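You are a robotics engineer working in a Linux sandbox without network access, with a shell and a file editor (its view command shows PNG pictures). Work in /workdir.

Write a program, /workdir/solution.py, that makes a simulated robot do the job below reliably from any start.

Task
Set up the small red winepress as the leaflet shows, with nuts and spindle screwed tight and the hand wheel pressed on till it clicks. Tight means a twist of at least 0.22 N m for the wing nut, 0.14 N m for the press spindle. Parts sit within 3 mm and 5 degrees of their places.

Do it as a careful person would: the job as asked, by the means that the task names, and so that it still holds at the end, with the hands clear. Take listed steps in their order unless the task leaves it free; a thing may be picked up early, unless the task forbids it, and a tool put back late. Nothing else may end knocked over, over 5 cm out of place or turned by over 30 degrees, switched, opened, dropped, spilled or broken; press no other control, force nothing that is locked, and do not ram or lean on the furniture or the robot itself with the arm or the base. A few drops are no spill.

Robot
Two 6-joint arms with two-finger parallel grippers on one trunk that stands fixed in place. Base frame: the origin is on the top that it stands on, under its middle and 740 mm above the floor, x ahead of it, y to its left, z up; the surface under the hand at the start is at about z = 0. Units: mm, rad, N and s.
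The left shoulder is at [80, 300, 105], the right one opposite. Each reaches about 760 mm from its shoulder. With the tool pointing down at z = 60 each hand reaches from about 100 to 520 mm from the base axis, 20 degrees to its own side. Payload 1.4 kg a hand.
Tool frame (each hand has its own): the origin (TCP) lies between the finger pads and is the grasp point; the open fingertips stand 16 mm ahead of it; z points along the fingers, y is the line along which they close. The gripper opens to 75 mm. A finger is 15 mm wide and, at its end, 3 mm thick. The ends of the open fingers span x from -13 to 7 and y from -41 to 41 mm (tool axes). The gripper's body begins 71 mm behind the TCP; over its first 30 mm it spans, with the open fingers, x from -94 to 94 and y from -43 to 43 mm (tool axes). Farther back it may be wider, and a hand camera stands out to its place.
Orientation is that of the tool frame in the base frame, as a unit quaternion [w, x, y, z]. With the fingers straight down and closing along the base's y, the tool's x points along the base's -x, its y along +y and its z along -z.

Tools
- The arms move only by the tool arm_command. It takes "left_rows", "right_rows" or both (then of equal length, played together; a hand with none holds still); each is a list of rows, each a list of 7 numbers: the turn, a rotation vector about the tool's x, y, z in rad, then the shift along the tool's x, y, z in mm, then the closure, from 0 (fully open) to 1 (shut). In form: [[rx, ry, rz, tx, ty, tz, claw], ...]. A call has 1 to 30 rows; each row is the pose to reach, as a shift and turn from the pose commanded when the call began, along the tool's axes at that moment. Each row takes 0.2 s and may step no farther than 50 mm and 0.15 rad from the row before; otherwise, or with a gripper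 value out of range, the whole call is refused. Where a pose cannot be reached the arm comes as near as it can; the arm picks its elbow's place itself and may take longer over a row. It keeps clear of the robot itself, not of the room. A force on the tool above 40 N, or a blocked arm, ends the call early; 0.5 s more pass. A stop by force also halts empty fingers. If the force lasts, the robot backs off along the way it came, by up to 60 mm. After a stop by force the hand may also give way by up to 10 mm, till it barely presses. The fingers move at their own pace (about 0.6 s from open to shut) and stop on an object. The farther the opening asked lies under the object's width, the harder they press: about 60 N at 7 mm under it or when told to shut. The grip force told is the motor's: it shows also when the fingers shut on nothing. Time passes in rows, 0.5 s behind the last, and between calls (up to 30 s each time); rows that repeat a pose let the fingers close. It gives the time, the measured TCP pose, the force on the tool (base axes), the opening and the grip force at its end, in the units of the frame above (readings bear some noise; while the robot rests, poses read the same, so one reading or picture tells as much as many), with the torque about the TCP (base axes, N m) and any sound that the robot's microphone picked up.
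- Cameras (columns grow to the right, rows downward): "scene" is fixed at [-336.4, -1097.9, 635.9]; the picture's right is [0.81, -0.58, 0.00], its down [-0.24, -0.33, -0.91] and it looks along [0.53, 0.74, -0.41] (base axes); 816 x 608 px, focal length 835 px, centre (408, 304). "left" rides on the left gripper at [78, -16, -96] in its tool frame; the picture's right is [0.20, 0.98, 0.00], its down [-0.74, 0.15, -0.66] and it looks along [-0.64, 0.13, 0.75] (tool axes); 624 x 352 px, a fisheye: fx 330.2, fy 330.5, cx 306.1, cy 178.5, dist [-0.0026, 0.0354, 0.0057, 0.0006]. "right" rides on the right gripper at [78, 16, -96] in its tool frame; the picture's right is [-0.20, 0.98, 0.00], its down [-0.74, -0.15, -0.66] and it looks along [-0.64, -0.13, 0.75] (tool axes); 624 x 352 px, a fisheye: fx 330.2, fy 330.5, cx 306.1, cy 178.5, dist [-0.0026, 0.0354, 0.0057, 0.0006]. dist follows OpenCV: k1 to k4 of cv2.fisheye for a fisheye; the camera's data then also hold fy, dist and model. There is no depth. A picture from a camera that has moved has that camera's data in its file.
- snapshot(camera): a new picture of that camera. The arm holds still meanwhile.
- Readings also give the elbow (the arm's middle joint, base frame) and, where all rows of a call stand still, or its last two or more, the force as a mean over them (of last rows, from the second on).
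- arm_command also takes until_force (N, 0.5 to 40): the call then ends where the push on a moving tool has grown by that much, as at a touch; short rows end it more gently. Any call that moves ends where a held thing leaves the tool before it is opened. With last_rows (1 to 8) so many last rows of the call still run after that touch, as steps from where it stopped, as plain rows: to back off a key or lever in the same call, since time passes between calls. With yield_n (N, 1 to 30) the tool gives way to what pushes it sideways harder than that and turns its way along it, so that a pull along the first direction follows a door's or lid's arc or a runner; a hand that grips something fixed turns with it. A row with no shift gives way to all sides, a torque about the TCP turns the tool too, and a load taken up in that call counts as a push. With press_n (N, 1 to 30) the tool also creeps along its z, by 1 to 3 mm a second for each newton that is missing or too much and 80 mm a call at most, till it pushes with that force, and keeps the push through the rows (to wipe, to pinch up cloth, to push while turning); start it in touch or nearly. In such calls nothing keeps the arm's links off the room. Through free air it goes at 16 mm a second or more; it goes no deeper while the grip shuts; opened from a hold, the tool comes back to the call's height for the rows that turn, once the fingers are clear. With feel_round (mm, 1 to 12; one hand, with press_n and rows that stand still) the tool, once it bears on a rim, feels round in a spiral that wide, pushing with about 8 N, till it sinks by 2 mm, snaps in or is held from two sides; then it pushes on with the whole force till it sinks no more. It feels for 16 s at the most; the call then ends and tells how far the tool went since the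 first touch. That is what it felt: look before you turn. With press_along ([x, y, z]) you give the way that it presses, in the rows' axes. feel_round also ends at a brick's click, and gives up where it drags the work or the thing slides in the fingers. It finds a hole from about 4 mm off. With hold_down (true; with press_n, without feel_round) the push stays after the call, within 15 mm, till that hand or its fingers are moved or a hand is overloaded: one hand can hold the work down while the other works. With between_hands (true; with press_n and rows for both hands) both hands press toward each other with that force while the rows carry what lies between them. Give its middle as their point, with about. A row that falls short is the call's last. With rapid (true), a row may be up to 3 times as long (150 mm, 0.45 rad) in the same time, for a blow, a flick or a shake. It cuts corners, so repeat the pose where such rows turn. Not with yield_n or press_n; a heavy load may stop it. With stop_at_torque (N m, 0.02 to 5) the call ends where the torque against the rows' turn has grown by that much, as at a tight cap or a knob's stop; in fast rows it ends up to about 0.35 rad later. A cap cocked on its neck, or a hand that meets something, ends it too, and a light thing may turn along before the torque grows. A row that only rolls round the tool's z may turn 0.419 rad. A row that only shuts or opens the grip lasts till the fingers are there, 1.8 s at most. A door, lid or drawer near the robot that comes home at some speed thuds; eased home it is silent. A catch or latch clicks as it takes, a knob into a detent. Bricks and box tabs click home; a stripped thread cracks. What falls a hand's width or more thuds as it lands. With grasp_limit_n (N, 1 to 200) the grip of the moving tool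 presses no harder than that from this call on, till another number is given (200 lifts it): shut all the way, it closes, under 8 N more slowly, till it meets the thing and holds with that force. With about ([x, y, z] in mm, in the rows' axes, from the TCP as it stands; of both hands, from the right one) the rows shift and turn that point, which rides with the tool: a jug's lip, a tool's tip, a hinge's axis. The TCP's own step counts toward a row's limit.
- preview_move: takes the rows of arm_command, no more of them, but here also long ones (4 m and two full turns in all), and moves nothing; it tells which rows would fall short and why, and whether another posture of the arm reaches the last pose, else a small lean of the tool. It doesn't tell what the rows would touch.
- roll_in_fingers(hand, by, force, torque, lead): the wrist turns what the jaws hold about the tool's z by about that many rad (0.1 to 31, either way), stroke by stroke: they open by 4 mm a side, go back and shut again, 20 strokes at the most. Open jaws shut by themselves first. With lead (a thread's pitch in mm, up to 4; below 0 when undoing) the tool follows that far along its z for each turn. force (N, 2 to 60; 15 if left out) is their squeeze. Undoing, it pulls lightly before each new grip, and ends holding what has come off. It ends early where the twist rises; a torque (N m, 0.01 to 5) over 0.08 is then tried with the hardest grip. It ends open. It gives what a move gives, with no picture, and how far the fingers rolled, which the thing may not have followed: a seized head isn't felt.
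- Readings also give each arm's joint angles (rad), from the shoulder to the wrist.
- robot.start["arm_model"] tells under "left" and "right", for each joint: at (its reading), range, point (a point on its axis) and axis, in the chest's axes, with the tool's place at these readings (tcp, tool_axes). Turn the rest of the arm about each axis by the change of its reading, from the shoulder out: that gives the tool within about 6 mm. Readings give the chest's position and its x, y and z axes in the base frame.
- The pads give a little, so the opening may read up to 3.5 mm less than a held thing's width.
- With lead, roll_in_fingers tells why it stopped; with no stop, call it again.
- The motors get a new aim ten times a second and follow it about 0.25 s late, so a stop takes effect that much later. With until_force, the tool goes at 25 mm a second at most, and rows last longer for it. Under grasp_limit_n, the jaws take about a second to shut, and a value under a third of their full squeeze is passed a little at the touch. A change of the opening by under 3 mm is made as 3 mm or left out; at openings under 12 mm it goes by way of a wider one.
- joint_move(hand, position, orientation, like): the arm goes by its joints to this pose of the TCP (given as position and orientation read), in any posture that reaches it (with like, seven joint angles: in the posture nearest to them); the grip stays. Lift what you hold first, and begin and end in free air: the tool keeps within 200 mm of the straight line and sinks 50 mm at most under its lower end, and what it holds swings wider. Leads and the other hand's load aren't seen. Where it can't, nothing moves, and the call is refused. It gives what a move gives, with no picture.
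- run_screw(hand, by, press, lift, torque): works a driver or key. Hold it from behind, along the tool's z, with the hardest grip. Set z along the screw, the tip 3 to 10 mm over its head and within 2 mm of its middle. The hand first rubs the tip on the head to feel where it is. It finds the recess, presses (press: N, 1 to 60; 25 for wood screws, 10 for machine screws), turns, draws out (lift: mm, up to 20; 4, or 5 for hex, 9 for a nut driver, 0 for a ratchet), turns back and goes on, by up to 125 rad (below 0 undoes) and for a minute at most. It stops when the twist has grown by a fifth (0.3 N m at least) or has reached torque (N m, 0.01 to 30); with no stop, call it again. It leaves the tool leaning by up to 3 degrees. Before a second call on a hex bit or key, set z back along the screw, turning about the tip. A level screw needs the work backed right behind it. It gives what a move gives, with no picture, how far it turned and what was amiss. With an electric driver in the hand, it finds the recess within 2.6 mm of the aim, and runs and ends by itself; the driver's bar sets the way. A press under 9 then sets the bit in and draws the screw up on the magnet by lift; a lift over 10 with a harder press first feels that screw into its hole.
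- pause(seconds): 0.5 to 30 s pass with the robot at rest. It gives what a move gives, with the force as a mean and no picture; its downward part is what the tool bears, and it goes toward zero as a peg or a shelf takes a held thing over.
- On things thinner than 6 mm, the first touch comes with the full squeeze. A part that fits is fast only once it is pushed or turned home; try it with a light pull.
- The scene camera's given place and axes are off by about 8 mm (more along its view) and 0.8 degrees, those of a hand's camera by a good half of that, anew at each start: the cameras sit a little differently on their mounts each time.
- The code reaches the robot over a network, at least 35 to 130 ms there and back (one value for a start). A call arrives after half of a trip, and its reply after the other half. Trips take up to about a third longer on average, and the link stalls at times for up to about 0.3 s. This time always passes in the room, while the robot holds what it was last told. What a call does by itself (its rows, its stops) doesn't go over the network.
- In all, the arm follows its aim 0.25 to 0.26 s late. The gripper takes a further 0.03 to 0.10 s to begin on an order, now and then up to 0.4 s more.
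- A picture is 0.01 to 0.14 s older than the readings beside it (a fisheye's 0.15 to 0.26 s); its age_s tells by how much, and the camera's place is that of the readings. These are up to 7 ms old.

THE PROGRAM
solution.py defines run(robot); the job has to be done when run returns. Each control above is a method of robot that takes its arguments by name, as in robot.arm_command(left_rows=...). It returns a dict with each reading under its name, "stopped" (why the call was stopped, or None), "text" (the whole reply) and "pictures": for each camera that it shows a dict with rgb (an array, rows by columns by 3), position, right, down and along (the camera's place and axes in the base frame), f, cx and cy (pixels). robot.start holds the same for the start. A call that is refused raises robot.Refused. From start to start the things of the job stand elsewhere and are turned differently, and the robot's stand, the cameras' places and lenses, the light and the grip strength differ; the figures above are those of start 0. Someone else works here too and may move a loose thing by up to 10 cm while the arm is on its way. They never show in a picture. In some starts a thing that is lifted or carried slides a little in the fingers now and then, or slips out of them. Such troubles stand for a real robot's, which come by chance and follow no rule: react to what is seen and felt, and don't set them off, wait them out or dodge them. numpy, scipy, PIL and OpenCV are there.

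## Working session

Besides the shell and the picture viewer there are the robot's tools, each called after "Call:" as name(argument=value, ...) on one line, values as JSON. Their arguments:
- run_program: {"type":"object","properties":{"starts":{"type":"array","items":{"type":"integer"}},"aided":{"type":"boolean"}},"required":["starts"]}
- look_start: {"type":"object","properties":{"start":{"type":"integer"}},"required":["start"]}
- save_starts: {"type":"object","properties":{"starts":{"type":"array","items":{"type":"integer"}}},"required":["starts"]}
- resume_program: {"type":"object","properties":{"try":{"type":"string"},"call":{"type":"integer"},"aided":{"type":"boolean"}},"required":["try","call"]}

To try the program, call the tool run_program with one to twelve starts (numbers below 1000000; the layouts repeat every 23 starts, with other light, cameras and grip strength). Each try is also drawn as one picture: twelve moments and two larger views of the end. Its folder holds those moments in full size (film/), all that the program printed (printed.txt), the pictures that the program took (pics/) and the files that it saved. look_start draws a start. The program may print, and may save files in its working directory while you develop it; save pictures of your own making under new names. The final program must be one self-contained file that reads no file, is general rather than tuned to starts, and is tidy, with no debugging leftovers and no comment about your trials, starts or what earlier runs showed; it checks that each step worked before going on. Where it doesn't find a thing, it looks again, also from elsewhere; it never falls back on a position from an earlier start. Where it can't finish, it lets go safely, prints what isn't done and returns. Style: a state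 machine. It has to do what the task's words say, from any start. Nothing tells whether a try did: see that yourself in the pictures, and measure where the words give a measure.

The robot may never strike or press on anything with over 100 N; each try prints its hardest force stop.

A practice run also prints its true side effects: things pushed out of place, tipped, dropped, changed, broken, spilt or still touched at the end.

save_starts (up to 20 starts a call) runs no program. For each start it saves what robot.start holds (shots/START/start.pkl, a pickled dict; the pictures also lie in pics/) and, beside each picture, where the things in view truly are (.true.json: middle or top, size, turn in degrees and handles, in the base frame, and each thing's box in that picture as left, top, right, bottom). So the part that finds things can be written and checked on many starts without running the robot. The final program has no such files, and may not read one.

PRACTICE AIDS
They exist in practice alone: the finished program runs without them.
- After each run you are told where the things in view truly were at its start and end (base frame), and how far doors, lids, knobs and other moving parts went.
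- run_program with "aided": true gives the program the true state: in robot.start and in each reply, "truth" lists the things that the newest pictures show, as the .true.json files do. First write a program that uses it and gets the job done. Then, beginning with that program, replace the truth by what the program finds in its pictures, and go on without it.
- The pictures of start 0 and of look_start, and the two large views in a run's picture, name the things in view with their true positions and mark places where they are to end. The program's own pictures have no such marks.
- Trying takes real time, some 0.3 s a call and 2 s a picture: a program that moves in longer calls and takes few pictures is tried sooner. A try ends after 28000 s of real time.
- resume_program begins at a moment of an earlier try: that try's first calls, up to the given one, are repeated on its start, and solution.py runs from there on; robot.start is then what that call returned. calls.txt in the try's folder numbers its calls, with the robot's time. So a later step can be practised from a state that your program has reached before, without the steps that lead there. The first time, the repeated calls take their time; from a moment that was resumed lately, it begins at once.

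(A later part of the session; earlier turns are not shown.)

View /workdir/runs/029_start162/film.png

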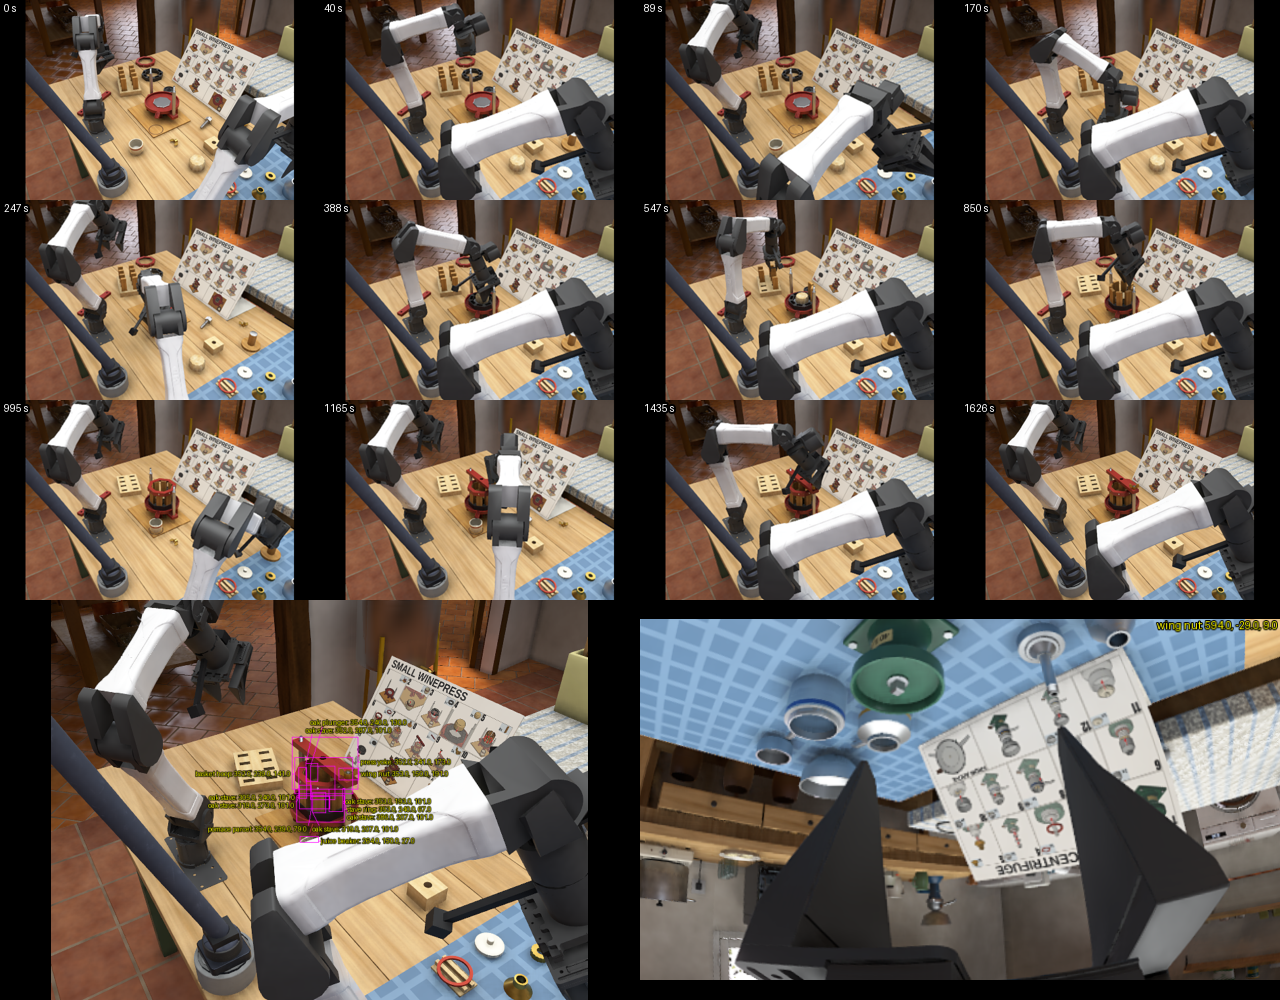

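View /tmp/ends_028.png

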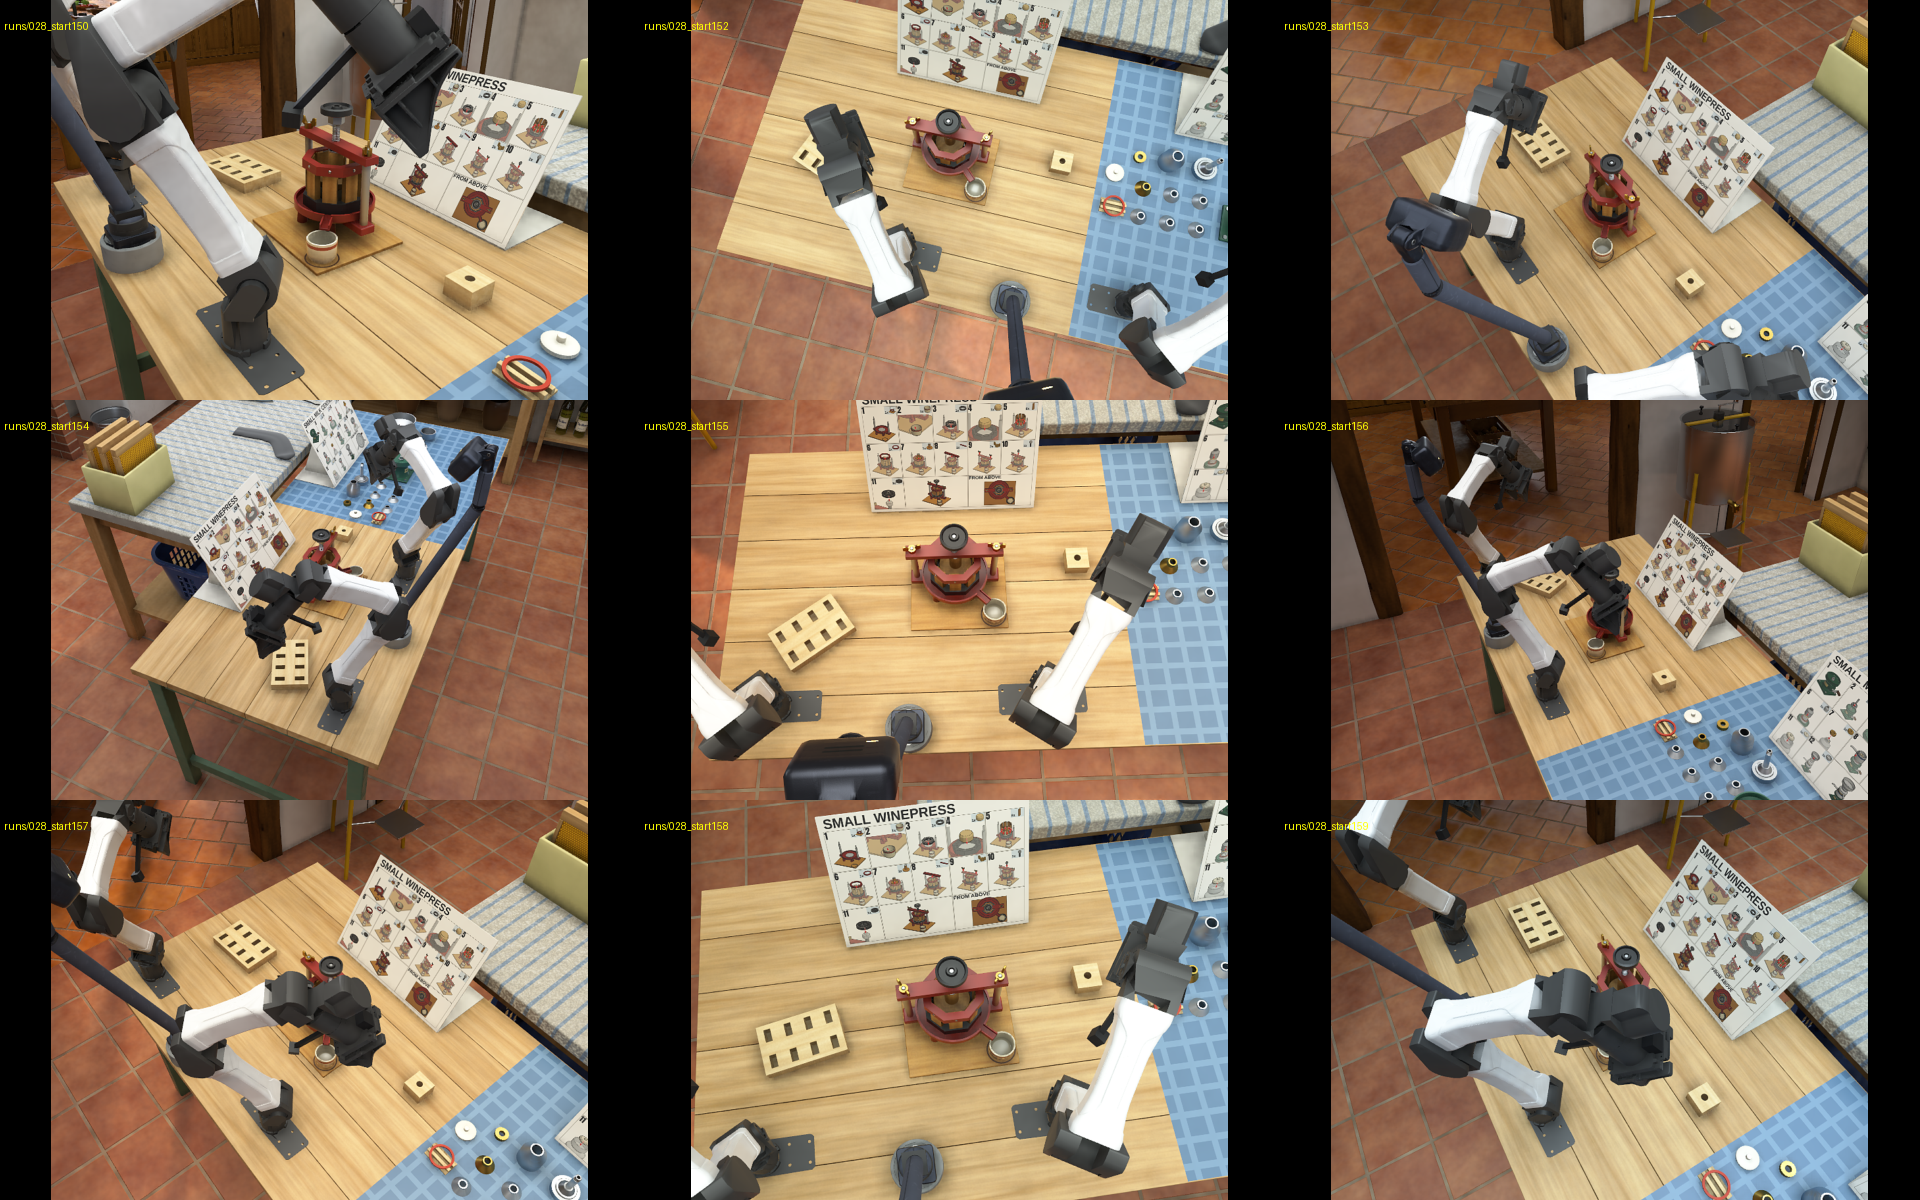

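View /tmp/ends_029.png

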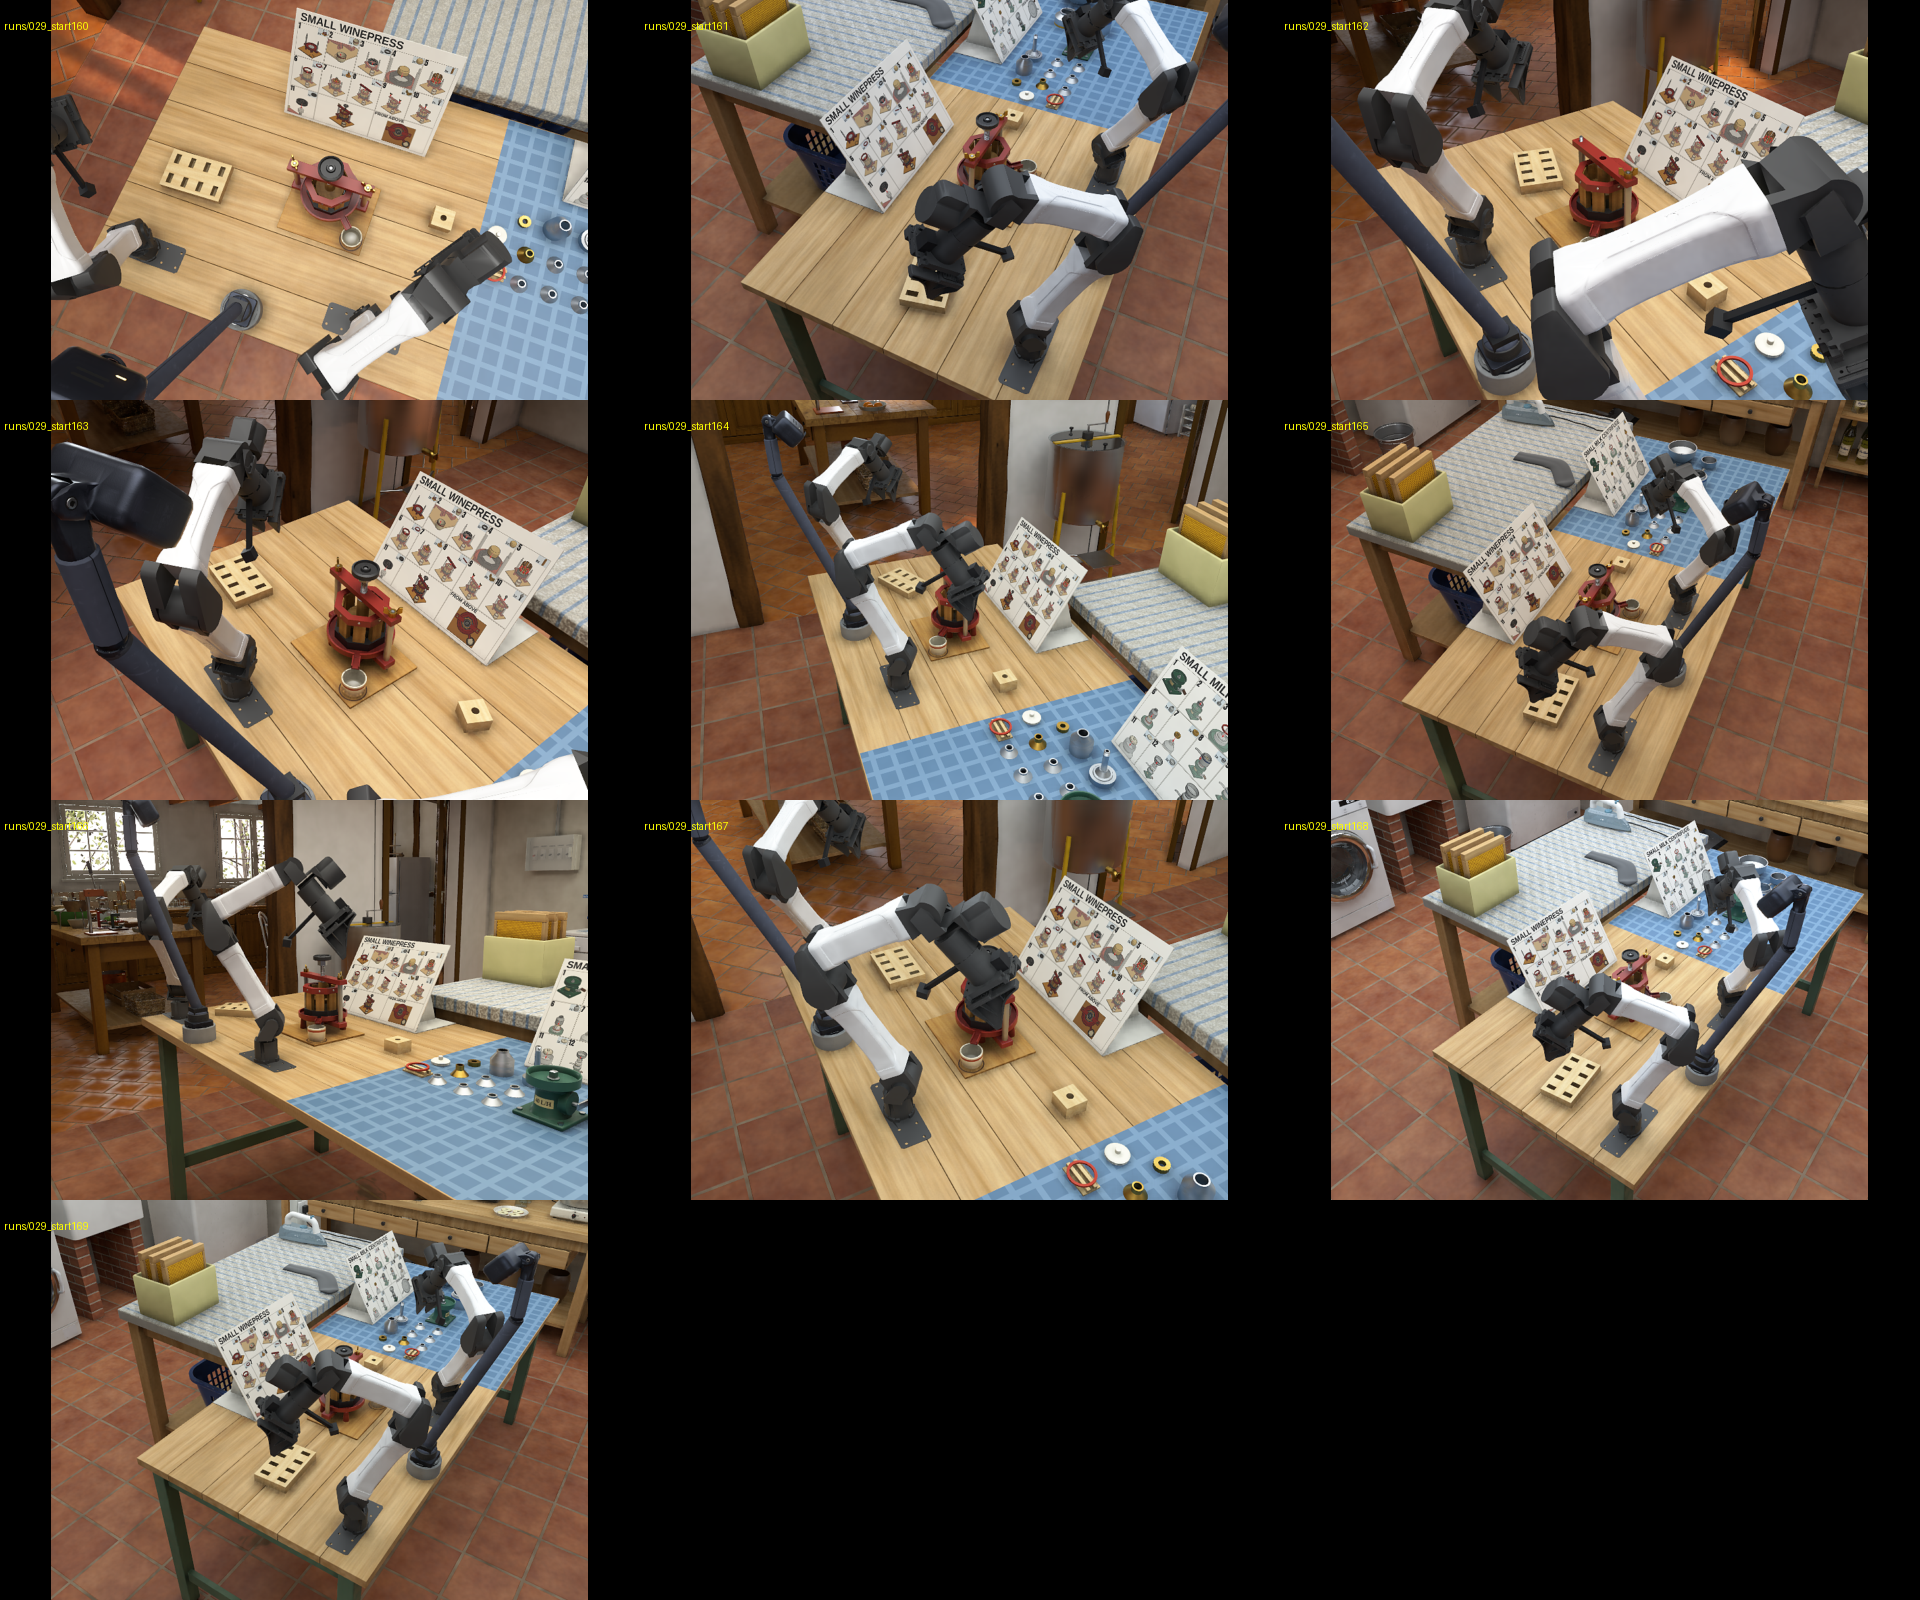

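```bash
cd /workdir && wc -l src/* && cat src/60_arm.py
```

```text
   171 src/10_geometry.py
   269 src/20_shapes.py
   160 src/30_belief.py
   267 src/40_vision.py
   408 src/50_search.py
   204 src/60_arm.py
   291 src/70_scene.py
   149 src/75_paths.py
   183 src/78_parts.py
   264 src/80_plans.py
   345 src/85_hands.py
   315 src/90_job.py
  3026 total
# ---------------------------------------------------------------------------
# Driving a soft arm with friction
# ---------------------------------------------------------------------------

FULL_OPENING = 75.0
STIFFNESS = np.array([80.0, 80.0, 80.0, 10.0, 10.0, 10.0]) * 1000
SLACK = np.array([0.12, 0.12, 0.15, 0.2, 0.2, 0.2]) * DEG
READING_NOISE = np.full(6, 0.03 * DEG)
MOUNTS = {1: motion([78, -16, -96, -0.599, -0.488, 1.304]), -1: motion([78, 16, -96, -0.516, -0.633, 1.690])}
SWINGS = lattice([1], *[(-1, 1)] * 5) * [1.0, 1.5, 1.5, 1.5, 1.5, 1.2] * DEG
USUAL_LEAD = np.r_[0.22, 0.3, 0.3, 0.4, 0.4, 0.3, 0, 0.1, 0.07, 0.1, 0.1, 0.1, np.zeros(12)] * DEG
LEAD_SPREAD = np.repeat([0.12, 0.04, 0.15, 0.06], 6) * DEG
ORIGIN = np.zeros(3)


class Trouble(Exception):
    """Something didn't go as it should; the state machine decides what follows."""


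def paced(path, speeds):
    """Rows along a joint path, at about the given mm a row for each leg, eased at both ends."""
    poses = forward(path, 0)
    steps = six_vector(inv(poses[:-1]) @ poses[1:])
    lengths = np.max([norm(steps[:, :3]), 330 * norm(steps[:, 3:]), 240 * np.abs(np.diff(path, axis=0)).max(1)], 0)
    times = np.r_[0, np.cumsum(lengths / speeds + 1e-6)]
    rows = int(times[-1]) + 4
    rates = np.minimum(1, np.minimum(np.arange(1, rows + 1) / 2, np.arange(rows, 0, -1) ** 1.5 / 8))
    at = times[-1] * np.cumsum(rates) / rates.sum()
    return np.stack([np.interp(at, times, joint) for joint in path.T], 1)


def within_limits(q, margin):
    """The nearest posture that the joints allow. Its neighbours make up for what the elbow can't stretch."""
    lack = np.maximum(0, JOINT_LOW[2] + margin - q[..., 2:3])
    return np.clip(q + lack * [0, -0.49, 1, -0.51, 0, 0], JOINT_LOW + margin, JOINT_HIGH - margin)


def give(frames, point):
    """How far each joint's aim has to lie beyond the joint for a point of the tool to press down with 1 N."""
    return -jacobian(frames, apply(frames[-1], point))[..., 2] / STIFFNESS


class Friction:
    """Learns how far each joint's aim has to lead the joint: friction, sag and the load's weight."""

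    def __init__(self):
        self.belief = Belief()
        self.model = self.belief.add(USUAL_LEAD, LEAD_SPREAD)
        self.weight, self.load_at = self.belief.add(np.zeros(1), [0.0]), ORIGIN

    def terms(self, q, direction):
        load = gravity_torque(q)
        factors = np.stack([direction, direction * np.abs(load), np.ones_like(q), load], -2)
        lift = -give(links(q, 0), self.load_at)
        return np.concatenate([factors[..., k, None, :] * np.eye(6) for k in range(4)] + [lift[..., None]], -1)

    def lead(self, q, direction):
        return self.terms(q, direction + 0 * q) @ np.r_[self.model.value, self.weight.value]

    def learn(self, q, direction, lead, spread):
        weight = np.diag(np.ones(6) / spread ** 2)
        surprise = np.clip(lead - self.lead(q, direction), -5 * spread, 5 * spread)
        self.belief.loosen(self.model, np.repeat([0.01, 0, 0.04, 0], 6) * DEG)
        self.belief.update([[(self.terms(q, direction), weight, weight @ surprise)]])

    def forget(self):
        self.belief.reset(self.model, USUAL_LEAD, LEAD_SPREAD)

    def expect_load(self, weight, point=ORIGIN):
        self.belief.reset(self.weight, np.array([weight]), [0.2 * weight])
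        self.load_at = point


class Arm:
    def __init__(self, robot, belief, hand):
        self.robot, self.belief, self.hand = robot, belief, hand
        self.side = 1 if hand == "left" else -1
        base = Frame(belief, None, belief.add(np.eye(4), [8, 8, 8, 0.03, 0.03, 0.03]))
        flex, flex_spread = np.array([[0, 0.7, 0.95, 7, 13, 13], [0.1, 0.4, 0.4, 2, 3, 4]]) / 1000
        errors = belief.add(np.r_[np.zeros(6), flex], np.r_[np.full(6, 0.035), flex_spread])
        self.tool = Tool(base, self.side, errors, belief.add(np.zeros(6), SLACK), self.joints(robot.start))
        self.eye = Frame(belief, self.tool, belief.add(MOUNTS[self.side], [3, 3, 5, 0.006, 0.006, 0.006]))
        self.friction, self.wood = Friction(), np.zeros(3)
        self.reply, self.held, self.claw = robot.start, None, 0.0
        self.clicked = self.emptied = False
        self.forget_aim()

    q = property(lambda self: self.tool.q)
    pose = property(lambda self: self.tool.pose)
    opening = property(lambda self: self.reply[self.hand + "_opening"])
    twist = property(lambda self: self.reply[self.hand + "_ft_torque"][2])
    base = property(lambda self: np.array([60.0, 300.0 * self.side, 0.0]))

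    def balls(self):
        """Balls (x, y, z, radius) that cover the arm as it stands; the last three cover its hand."""
        frames = self.tool.frames(self.q)
        return np.concatenate([np.c_[apply(frames[link], balls[:, :3]), balls[:, 3]]
                               for link, balls in ARM_BALLS.items()])

    def joints(self, reply):
        q = np.array(reply[self.hand + "_joint angles"], float)[[0, 1, 3, 4, 5, 6]]
        return (q - [0, 0, 0, 0, np.pi / 2, 0]) * [-self.side, 1, 1, 1, -self.side, -self.side]

    def read(self, reply):
        q = self.joints(reply)
        self.belief.fade(self.tool.slack, np.exp(-norm(q - self.q) / 1.5), SLACK)
        self.belief.loosen(self.tool.slack, READING_NOISE)
        self.reply, self.tool.q = reply, q
        self.clicked |= any(sound in str(reply.get("heard")) for sound in ("click", "snap"))
        self.emptied |= "left the tool" in str(reply["stopped"])

    def forget_aim(self):
        """Rows count from the commanded pose; after a stop that is only known roughly."""
        self.aim, self.aim_known, self.direction = self.q, False, np.zeros(6)

    def fix_aim(self):
        """In free air, a joint move makes the commanded pose known again."""
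        if self.aim_known:
            return
        aim = within_limits(self.aim, 0.02)
        pose = forward(aim, self.side)
        x, y, z, w = Rotation.from_matrix(pose[:3, :3]).as_quat().tolist()
        try:
            self.read(self.robot.joint_move(hand=self.hand, position=pose[:3, 3].tolist(), orientation=[w, x, y, z]))
            self.aim, self.aim_known = aim, True
        except self.robot.Refused:
            pass

    def send(self, aims, **options):
        """Plays joint aims as rows, split where a step or a call would be too long."""
        aims = np.r_[[self.aim], within_limits(aims, 0.005)]
        poses = forward(aims, self.side)
        steps = six_vector(inv(poses[:-1]) @ poses[1:])
        parts = np.maximum(norm(steps[:, :3]) / 46, norm(steps[:, 3:]) / 0.14).astype(int) + 1
        aims = np.concatenate([np.linspace(a, b, n + 1)[1:] for a, b, n in zip(aims, aims[1:], parts)])
        for chunk in np.array_split(aims, -(-len(aims) // 30)):
            steps = six_vector(inv(forward(self.aim, self.side)) @ forward(chunk, self.side))
            rows = np.c_[steps[:, 3:], steps[:, :3], np.full(len(steps), self.claw)].tolist()
            try:
                reply = self.robot.arm_command(**{self.hand + "_rows": rows}, **options)
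            except self.robot.Refused as refusal:
                raise Trouble(f"a move of the {self.hand} arm was refused: {refusal}")
            self.read(reply)
            self.aim = chunk[-1]
            if reply["stopped"] or any("out of reach" in key for key in reply):
                self.forget_aim()
                raise Trouble(f"the {self.hand} arm stopped short: {reply['stopped'] or 'out of reach'}")

    def lead_for(self, rows):
        """The aims that take the joints along the rows against their friction."""
        directions, last = [], self.q
        for q in rows:
            self.direction = np.clip(self.direction + (q - last) / (0.08 * DEG), -1, 1)
            directions.append(self.direction)
            last = q
        return rows + self.friction.lead(rows, np.array(directions))

    def bear(self, rows, point, forces, swings=0.0):
        """Follows rows while a point of the tool presses down with the given forces.

        Meanwhile all joints swing to and fro, which keeps them from sticking and rocks the tool about that point.
        """
        frames = self.tool.frames(rows[-1])
        swing = SWINGS[norm(SWINGS @ jacobian(frames, apply(frames[-1], point))[:, :3]).argmin()]
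        beats = swings * (-1) ** (np.arange(len(rows)) // 2)
        self.direction = np.zeros(6)
        bends = forces[:, None] * give(self.tool.frames(rows), point)
        self.send(rows + self.friction.lead(rows, self.direction) + bends + np.outer(beats, swing))

    def arrive(self, q, leeway, spread):
        """Learns from the lag at the end of a move in free air, unless the tool is more than `leeway` off."""
        if norm((self.tool.pose_at(within_limits(q, 0.01)) - self.pose)[:3, 3]) > leeway + 9 * (not self.aim_known):
            self.friction.forget()
            raise Trouble(f"the {self.hand} arm is held back")
        self.friction.learn(self.q, self.direction, self.aim - self.q, spread)

    def settle(self, q, point, swing):
        """In free air, a swing that dies down leaves the joints nearer to their aims than a plain move does."""
        self.bear(np.tile(q, (18, 1)), point, np.zeros(18), np.r_[np.linspace(swing, 0.2, 17), 0])
        self.arrive(q, 10, 0.17 * DEG)

    def follow(self, path, speed=32, free=True):
        """Runs along a joint path, through free air or in touch with something."""
        rows = paced(np.r_[[self.q], path], speed)
        self.send(self.lead_for(np.r_[rows, rows[-1:]]))
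        if free:
            self.arrive(rows[-1], 17, np.where(np.abs(self.direction) > 0.99, 0.25, 0.7) * DEG)

    def straight(self, pose, start=None):
        """The joint path on which the tool goes straight to a pose."""
        return self.tool.joints_for(between(self.pose if start is None else start, pose, np.linspace(0, 1, 13)[1:]))

    def relax(self):
        """Takes the strain off the joints, so that the tool stays where it is and pushes nothing."""
        self.direction = np.zeros(6)
        self.send(np.linspace(self.aim, self.q + self.friction.lead(self.q, self.direction), 3)[1:])

    def grip(self, opening, force=200):
        self.claw = float(np.clip(1 - opening / FULL_OPENING, 0, 1))
        self.send(np.tile(self.aim, (2, 1)), grasp_limit_n=force)

    def snapshot(self, eye=None):
        data = self.robot.snapshot(camera=self.hand)["pictures"][self.hand]
        return Picture(data, eye or self.eye, self.opening, self.wood)
```

```bash
cd /workdir && cat src/90_job.py src/75_paths.py
```

```text
# ---------------------------------------------------------------------------
# The job, as a state machine
# ---------------------------------------------------------------------------

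PATIENCE = 16
MOST_STROKES = 70
FASTENED = ("nut", "spindle", "wheel")


class State(enum.Enum):
    SURVEY = "survey"
    CHOOSE = "choose"
    SEARCH = "search"
    SWEEP = "sweep"
    VERIFY = "verify"
    NOT_FOUND = "not_found"
    DRAG = "drag"
    FETCH = "fetch"
    SET_DOWN = "set_down"
    INSERT = "insert"
    CHECK = "check"
    GRIP_THREAD = "grip_thread"
    RUN_DOWN = "run_down"
    TIGHTEN = "tighten"
    CLICK = "click"
    ADVANCE = "advance"
    REVIEW = "review"
    RECOVER = "recover"
    FINISH = "finish"
    DONE = "done"


class Job:
    """Each state is a method that does its work, checks it and returns the next state."""

    def __init__(self, robot):
        self.scene = Scene(robot)
        self.hands = [Hand(self.scene, arm) for arm in self.scene.arms]
        self.planner = Planner(self.scene, self.hands)
        self.todo = {kind: list(part.seats) for kind, part in PARTS.items()}
        self.kind = self.seat = self.thing = self.plan = self.berth = self.screwing = self.lost = None
        self.hand, self.pictures, self.leads, self.swept, self.setbacks = self.hands[0], [], [], False, 0

    def run(self):
        state = State.SURVEY
        while state is not State.DONE:
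            state = self.step(state)
        left = [kind for kind, seats in self.todo.items() if seats]
        print("Not done: " + ", ".join(left) + "." if left else "The winepress is set up.")

    def step(self, state):
        self.scene.searching = state in (State.SEARCH, State.SWEEP, State.VERIFY)
        try:
            return getattr(self, state.value)()
        except Trouble as trouble:
            print(f"{state.name}: {trouble}")
            return self.setback(State.RECOVER)

    def use(self, hand):
        """Makes a hand the working one, with the other out of its way."""
        self.hand = next(other for other in self.hands if other is not hand)
        self.hand.park()
        self.hand = hand

    def forget_tries(self):
        for hand in self.hands:
            hand.tried, hand.arm.clicked = [], False

    def setback(self, state):
        """Goes on to a state, unless the present step has had too many setbacks."""
        self.setbacks += 1
        return state if self.setbacks <= PATIENCE else State.FINISH if self.setbacks <= PATIENCE + 4 else State.DONE

    def miss(self):
        """The thing isn't where it was taken to be; a stave may have been moved with its rack."""
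        thing = self.thing
        self.hand.withdraw()
        thing.missed_at.append(thing.middle)
        if thing.parent is self.scene.one("rack") and len(thing.missed_at) == 1:
            thing = thing.parent
            thing.missed_at.append(thing.middle)
        thing.found = False
        return self.setback(State.SEARCH)

    def survey(self):
        self.scene.take_stock()
        return State.CHOOSE if self.scene.press.known else self.setback(State.SURVEY)

    def choose(self):
        self.kind = next((kind for kind, seats in self.todo.items() if seats), None)
        if self.kind is None:
            return State.REVIEW
        loose = [thing for thing in self.scene.all(self.kind) if not thing.seated]
        found = [thing for thing in loose if thing.known]
        parents = self.scene.one(PARTS[self.kind].base), None, self.scene.one("rack")
        misplaced, on_table, racked = ([thing for thing in found if thing.parent is parent] for parent in parents)
        self.thing, seats = (misplaced or found or loose)[0], self.todo[self.kind]
        if not found:
            return self.setback(State.SEARCH)
        if not misplaced:
            seats.insert(0, seats.pop(self.planner.hardest(self.thing, seats)))
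        groups = [misplaced] if misplaced else [on_table, racked]
        plans = (self.planner.plan(group, seats[0]) for group in groups if group)
        self.seat, self.plan = seats[0], next(filter(None, plans), None)
        return State.FETCH if self.plan else self.setback(State.DRAG)

    def look_round(self, place, distance, count):
        """Pictures of a place from the nearer hand, and from the other if that gets too few."""
        pictures = []
        for hand in sorted(self.hands, key=lambda hand: norm(place - hand.arm.base)):
            if len(pictures) < 2:
                self.use(hand)
                pictures += hand.look_round(place, distance, count)
        return pictures

    def search(self):
        """Looks round the place where the thing was last."""
        self.lost, self.swept = self.thing.parent if self.thing.found else self.thing, False
        self.leads = []
        for place in self.lost.missed_at[-1:]:
            self.pictures = self.look_round(place * [1, 1, 0], 290, 4)
            self.leads = self.scene.leads(self.lost, self.pictures, square(place, 220))[:2]
        return State.VERIFY

    def sweep(self):
        """Looks over the whole table."""
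        self.use(self.hands[0])
        self.pictures = [picture for hand in self.hands for picture in hand.look_everywhere()]
        self.leads, self.swept = self.scene.leads(self.lost, self.pictures, AREA)[:4], True
        return State.VERIFY

    def verify(self):
        """Takes a close look at the likeliest place."""
        thing = self.lost
        if not self.leads:
            return State.NOT_FOUND if self.swept or thing.parent and len(thing.missed_at) < 3 else State.SWEEP
        place = self.leads.pop(0).middle
        pictures = self.look_round(place, 200, 3)
        pictures += [picture for picture in self.pictures
                     if picture.shows(apply(inv(picture.eye.pose), place[None]), [])]
        found = self.scene.leads(thing, pictures[:5], square(place, 50))
        if not found or found[0].quality < (0.65 if thing.parent else 0.53 - 0.015 * self.setbacks):
            thing.ruled_out.append(place)
            return State.VERIFY
        self.scene.accept(thing, found[0])
        thing.seated = False
        return State.CHOOSE

    def not_found(self):
        """A thing that was on or in another is taken to be still there; any other is looked for again later."""
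        thing = self.lost
        thing.found = thing.parent is not None
        self.setbacks += 0 if thing.found else 2
        return State.CHECK if thing.seated else State.CHOOSE

    def drag(self):
        """Moves a thing that no hand can take. One that can't be moved either is looked at again."""
        drag = self.planner.drag(self.thing)
        if drag:
            self.use(drag[0])
            self.hand.drag(self.thing, *drag[1:])
        elif self.berth and self.thing.parent is self.berth.base:
            self.thing.seated = True
            return State.CHECK
        return self.miss()

    def fetch(self):
        plan = self.plan
        self.thing, self.berth = plan.thing, None
        self.use(plan.hand)
        pick = plan.thing, plan.twin, plan.hold
        if not (self.hand.approach(*pick) and self.hand.take(*pick)):
            return self.miss()
        return State.INSERT if plan.spot is None else State.SET_DOWN

    def set_down(self):
        """Lays the load on the table. What doesn't stand there may roll, and is looked for anew."""
        spot = self.planner.spot_for_load(self.hand) if self.plan.spot is None else self.plan.spot
        self.plan.spot = self.berth = None
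        self.hand.set_down(spot)
        self.hand.withdraw()
        standing = spot[2, 2] > 0.9 and self.hand.inspect(self.thing, MOVED_ON_TABLE)
        return self.setback(State.CHOOSE) if standing else self.miss()

    def insert(self):
        self.berth = self.planner.berth_for_load(self.hand, self.seat)
        if self.berth is None:
            return State.SET_DOWN
        self.hand.insert(self.berth)
        self.hand.let_go(self.berth.base)
        self.thing.seated = True
        for stave in self.scene.all("stave") if self.kind == "hoop" else ():
            stave.loosen(PARTS["stave"].play, stave.pose)
        return State.CHECK

    def sits_well(self):
        part = PARTS[self.kind]
        aside, above, lean = self.berth.offset(self.thing)
        highest = part.deep + 1 if self.kind in FASTENED else 3
        return aside < part.near + 0.25 * self.setbacks and above < highest and lean < 5 * DEG

    def seated_pose(self):
        return self.berth.on_axis(self.thing) if self.kind in FASTENED else self.berth.pose(key(0))

    def check(self):
        """Looks whether the part that was let go sits as it should."""
        thing, part = self.thing, PARTS[self.kind]
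        self.hand.withdraw()
        if not self.hand.inspect(thing, 2 * LET_GO, self.seated_pose(), self.sits_well):
            return self.miss()
        if not self.sits_well():
            thing.seated = False
            aside, above, lean = self.berth.offset(thing)
            raise Trouble(f"the {self.kind} is {aside:.1f} mm beside its seat, {above:.1f} mm above it "
                          f"and leans by {lean / DEG:.0f} degrees")
        if part.stride:
            thing.put(self.seated_pose(), part.play, self.berth.base, self.seated_pose())
        self.screwing = None
        return State.GRIP_THREAD if self.kind in THREADS else State.CLICK if self.kind in FASTENED else State.ADVANCE

    def grip_thread(self):
        if self.screwing is None:
            self.forget_tries()
            self.screwing = Screwing(self.thing, *self.planner.window(self.thing))
            self.use(self.screwing.hand)
        if self.screwing.strokes > MOST_STROKES:
            self.screwing.let_go()
            return State.FINISH
        self.screwing.take_hold()
        return State.TIGHTEN if self.screwing.snug else State.RUN_DOWN

    def run_down(self):
        self.screwing.run_down()
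        if self.screwing.snug:
            return State.TIGHTEN
        self.hand.arm.relax()
        return State.GRIP_THREAD

    def tighten(self):
        if not self.screwing.tighten():
            self.hand.arm.relax()
            return State.GRIP_THREAD
        self.screwing.let_go()
        self.hand.inspect(self.thing, 3 * ON_THREAD)
        return State.ADVANCE

    def click(self):
        hand, thumb = self.planner.thumb(self.thing)
        self.use(hand)
        hand.press(self.thing, thumb)
        hand.inspect(self.thing, 2 * LET_GO, self.berth.pose(key(0)))
        if not any(arm.clicked for arm in self.scene.arms) or self.berth.offset(self.thing)[1] > 2.2 + self.setbacks:
            raise Trouble("the wheel hasn't clicked home")
        return State.ADVANCE

    def advance(self):
        self.todo[self.kind].pop(0)
        self.thing.missed_at, self.thing.ruled_out = [], []
        self.setbacks, self.thing = 0, None
        self.forget_tries()
        return State.CHOOSE

    def review(self):
        """The beaker is the one part that nothing holds in place, so it gets a last look."""
        self.kind, self.thing = "beaker", self.scene.one("beaker")
        self.berth = Berth(self.scene.press, PARTS["beaker"].seats[0], np.eye(4))
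        self.use(min(self.hands, key=lambda hand: norm(self.thing.middle - hand.arm.base)))
        seen = self.hand.inspect(self.thing, 2 * LET_GO, self.berth.pose(key(0)), self.sits_well)
        if not seen or self.berth.offset(self.thing)[0] > 2.8:
            self.todo["beaker"] = [self.berth.seat]
            return State.CHECK
        return State.FINISH

    def recover(self):
        """Gets the working hand clear after a trouble, and goes back to the step that has to be redone."""
        if not self.scene.press.known:
            return State.SURVEY
        hand, arm, thing = self.hand, self.hand.arm, self.thing
        if arm.held:
            part = PARTS[self.kind]
            aside, above, _ = self.berth.offset(thing) if self.berth else (np.inf, np.inf, 0)
            if hand.has_load() and aside < 5 and above < part.caught:
                thing.seated = True
            elif not hand.has_load():
                thing.seated = aside < 15 and above < part.entry[0, 2] + 10
            if thing.seated or not hand.has_load():
                hand.let_go(self.berth.base if thing.seated else None)
                if not thing.seated:
                    return self.miss()
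        elif arm.claw == 1:
            arm.grip(arm.opening + 15)
        if self.berth:
            self.berth.base.loosen(5 * PLAY)
        hand.withdraw()
        arm.fix_aim()
        if arm.held:
            return State.INSERT if self.setbacks % 2 and hand.hold.fits(arm.opening) else State.SET_DOWN
        return State.CHECK if thing and thing.seated else State.CHOOSE

    def finish(self):
        """Lays down what is still held and takes the hands clear."""
        for self.hand in self.hands if self.scene.bench else ():
            arm = self.hand.arm
            arm.fix_aim()
            if arm.held and self.hand.has_load():
                self.hand.set_down(self.planner.spot_for_load(self.hand))
            elif arm.claw == 1:
                arm.held = None
                arm.grip(arm.opening + 15)
            self.hand.park()
        return State.DONE


def run(robot):
    Job(robot).run()
# ---------------------------------------------------------------------------
# Paths that keep clear of the table, the things and the robot itself
# ---------------------------------------------------------------------------

WIDE = 28.0
HIGH = np.array([0, -0.35, 1.25, 1.3, 0, 0])
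SMALL_SHIFTS = shift(*(9 * unit(lattice((-1, 0, 1), (-1, 0, 1), (0, 1))[np.arange(18) != 8] * 1.0)).T)
SMALL_TURNS = np.concatenate([shift(z=3) @ turn(axis, [-0.08, 0.08]) for axis in range(3)])


def hand_balls(side, opening):
    finger = FINGER_BALLS + [0, opening / 2, 0, 0]
    return np.r_[finger, finger * [1, -1, 1, 1], HAND_BALLS, [CAMERA_BALL * [1, side, 1, 1]]]


def joint_line(a, b):
    return np.linspace(a, b, int(np.abs((b - a) * [2, 2, 2, 1, 1, 0.6]).max() / 0.08) + 2)[1:]


class Pilot:
    """Moves one arm through the scene."""

    def __init__(self, scene, arm):
        self.scene, self.arm = scene, arm
        self.other = next(other for other in scene.arms if other is not arm)
        self.random = np.random.default_rng(0)

    def room(self, q, opening, but=(), grasping=False):
        """The least free space round the arm, and what it carries, in each posture.

        A thing that is being searched for may stand anywhere, so the height over the table counts less then.
        """
        if len(q) > 200:
            batches = np.array_split(q, len(q) // 100)
            return np.concatenate([self.room(batch, opening, but, grasping) for batch in batches])
        arm, scene = self.arm, self.scene
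        hand = hand_balls(arm.side, opening)
        if arm.held and not grasping:
            hand = np.r_[hand, np.c_[apply(arm.held.local.value, arm.held.shape.skin), np.zeros(150)]]
        groups = [(6, hand), (3, LINK_BALLS[3]), (2, LINK_BALLS[2]), (1, LINK_BALLS[1])]
        as_read = links(q, arm.side)
        points, own = (np.concatenate([apply(frames[link], balls[:, :3]) for link, balls in groups], 1)
                       for frames in (arm.tool.frames(q), as_read))
        radii = np.concatenate([balls[:, 3] for _, balls in groups])
        above = points[..., 2] - radii
        if grasping:
            above[:, radii < 1] *= 6
        above = np.minimum(above - scene.bench.height(points), above / (5 if scene.searching else 1))
        coarse = np.flatnonzero((radii[:-3] > 5) | (np.arange(len(radii) - 3) % 5 == 0))
        rooms = [above, scene.distance(points, 80, (*but, arm.held)) - radii, stand_distance(own[:, :-3]) - radii[:-3],
                 UPPER_ARM.distance(apply(inv(as_read[1]), own[:, coarse[:-5]])) - radii[coarse[:-5]]]
        if not grasping:
            rooms.append(self.room_from_other(points[:, coarse]) - radii[coarse])
        return np.concatenate(rooms, 1).min(1).clip(None, WIDE)

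    def dip(self, poses, opening):
        """How far the hand reaches below the table's top in some tool poses."""
        balls = hand_balls(self.arm.side, opening)
        return (balls[:, 3] - poses[..., 2, :3] @ balls[:, :3].T - poses[..., 2, 3:]).max(-1)

    def room_from_other(self, points):
        balls = self.other.balls()
        return (norm(points[..., None, :] - balls[:, :3]) - balls[:, 3]).min(-1)

    def way_out(self, q):
        """Small steps that lead from a posture up and away into wide free space."""
        tool, opening = self.arm.tool, self.arm.opening
        path, room = [q], self.room(q[None], opening)[0]
        while room < WIDE and len(path) < 25:
            pose = tool.pose_at(path[-1])
            moves = np.r_[SMALL_SHIFTS, about(pose[:3, 3], SMALL_TURNS)]
            options = within_limits(tool.joints_for(moves @ pose), 0.03)
            rooms = self.room(options, opening)
            rises = tool.pose_at(options)[:, 2, 3] - pose[2, 3]
            best = np.argmax(rooms + 0.25 * rises - 3 * norm(options - path[-1]))
            path.append(options[best])
            room = rooms[best]

    def bridge(self, start, goal):
        """The shortest free path over random raised postures; legs are checked as they are needed."""
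        opening = self.arm.opening
        needed = min(WIDE - 6, self.room(np.array([start, goal]), opening).min() - 2)
        for scatter in (0.1, 0.25, 0.4):
            nodes = start + self.random.uniform(-0.1, 1.1, (80, 1)) * (goal - start)
            nodes[:, 1:4] += self.random.uniform(0, 1.1, (80, 1)) * (HIGH - nodes)[:, 1:4]
            nodes = within_limits(nodes + self.random.normal(0, scatter, nodes.shape), 0.05)
            nodes = np.r_[[start, goal], nodes[self.room(nodes, opening) >= WIDE]]
            lengths = norm((nodes[:, None] - nodes) * [2, 2, 2, 1, 1, 0.6]) + 0.2
            free = set()
            for _ in range(80):
                _, before = dijkstra(lengths, indices=1, return_predecessors=True)
                stops = [0]
                while before[stops[-1]] >= 0:
                    stops.append(before[stops[-1]])
                legs = list(zip(stops, stops[1:]))
                for i, j in [leg for leg in legs if leg not in free]:
                    if self.room(joint_line(nodes[i], nodes[j]), opening).min() < needed:
                        lengths[i, j] = lengths[j, i] = 0
                        break
                    free.add((i, j))
                else:
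                    if legs:
                        return np.concatenate([joint_line(nodes[i], nodes[j]) for i, j in legs])
                    break
        raise Trouble(f"the {self.arm.hand} arm finds no free path")

    def run(self, path, free=True):
        self.arm.follow(path, np.clip(1.3 * self.room(path, self.arm.opening), 8, 36), free)

    def withdraw(self):
        path = self.way_out(self.arm.q)
        if len(path) > 1:
            self.run(path[1:], False)

    def travel(self, goal):
        """Goes to a posture, by the shortest way if that is no tighter than its ends."""
        arm = self.arm
        goal = within_limits(goal, 0.02)
        if self.room(arm.q[None], arm.opening)[0] < 4:
            self.withdraw()
        path = joint_line(arm.q, goal)
        rooms = self.room(np.r_[[arm.q], path], arm.opening)
        if rooms.min() < min(rooms[0], rooms[-1]) - 1 or (rooms < WIDE - 6).sum() > 5:
            out, back = self.way_out(arm.q), self.way_out(goal)[::-1]
            path = np.r_[out[1:], self.bridge(out[-1], back[0]), back[1:]]
        self.run(path)

    def viewpoint(self, point, distance, pitch, unlike=(), hidden_too=False):
        """A free posture whose camera sees a point from about `pitch` above, unlike the given directions."""
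        arm = self.arm
        azimuth, down, roll, extra = lattice(span(180, 20)[1:], pitch + span(15, 15), span(180, 20)[1:], (0, 60, 140)).T
        sights = shift(*point) @ turn(2, azimuth * DEG) @ turn(1, (90 + down) * DEG) @ shift(z=-distance - extra)
        q = arm.tool.joints_for(sights @ turn(2, roll * DEG) @ turn(0, -0.27) @ inv(arm.eye.local.value))
        cost = 0.3 * norm(q - arm.q) + np.abs(down - pitch) / 30 + extra / 50
        for direction in unlike:
            cost += 3 * np.abs(sights[:, :3, 2] @ direction) ** 2
        order = np.argsort(cost)
        order = order[joint_room(q[order]) > 0.08]
        for chosen in (order[k:k + 30] for k in range(0, len(order), 30)):
            lines = np.linspace(sights[chosen, :3, 3], point + 45 * -sights[chosen, :3, 2], 14, axis=1)
            clear = np.minimum(self.scene.distance(lines, 10, [self.other.held]), self.room_from_other(lines) + 35)
            good = chosen[((clear.min(1) > 3) | hidden_too) & (self.room(q[chosen], arm.opening) > WIDE - 6)]
            if len(good):
                return q[good[0]]

    def park(self):
        if np.abs(self.arm.q - mirrored(PARK, self.arm.side)).max() > 0.1:
            self.travel(mirrored(PARK, self.arm.side))
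```

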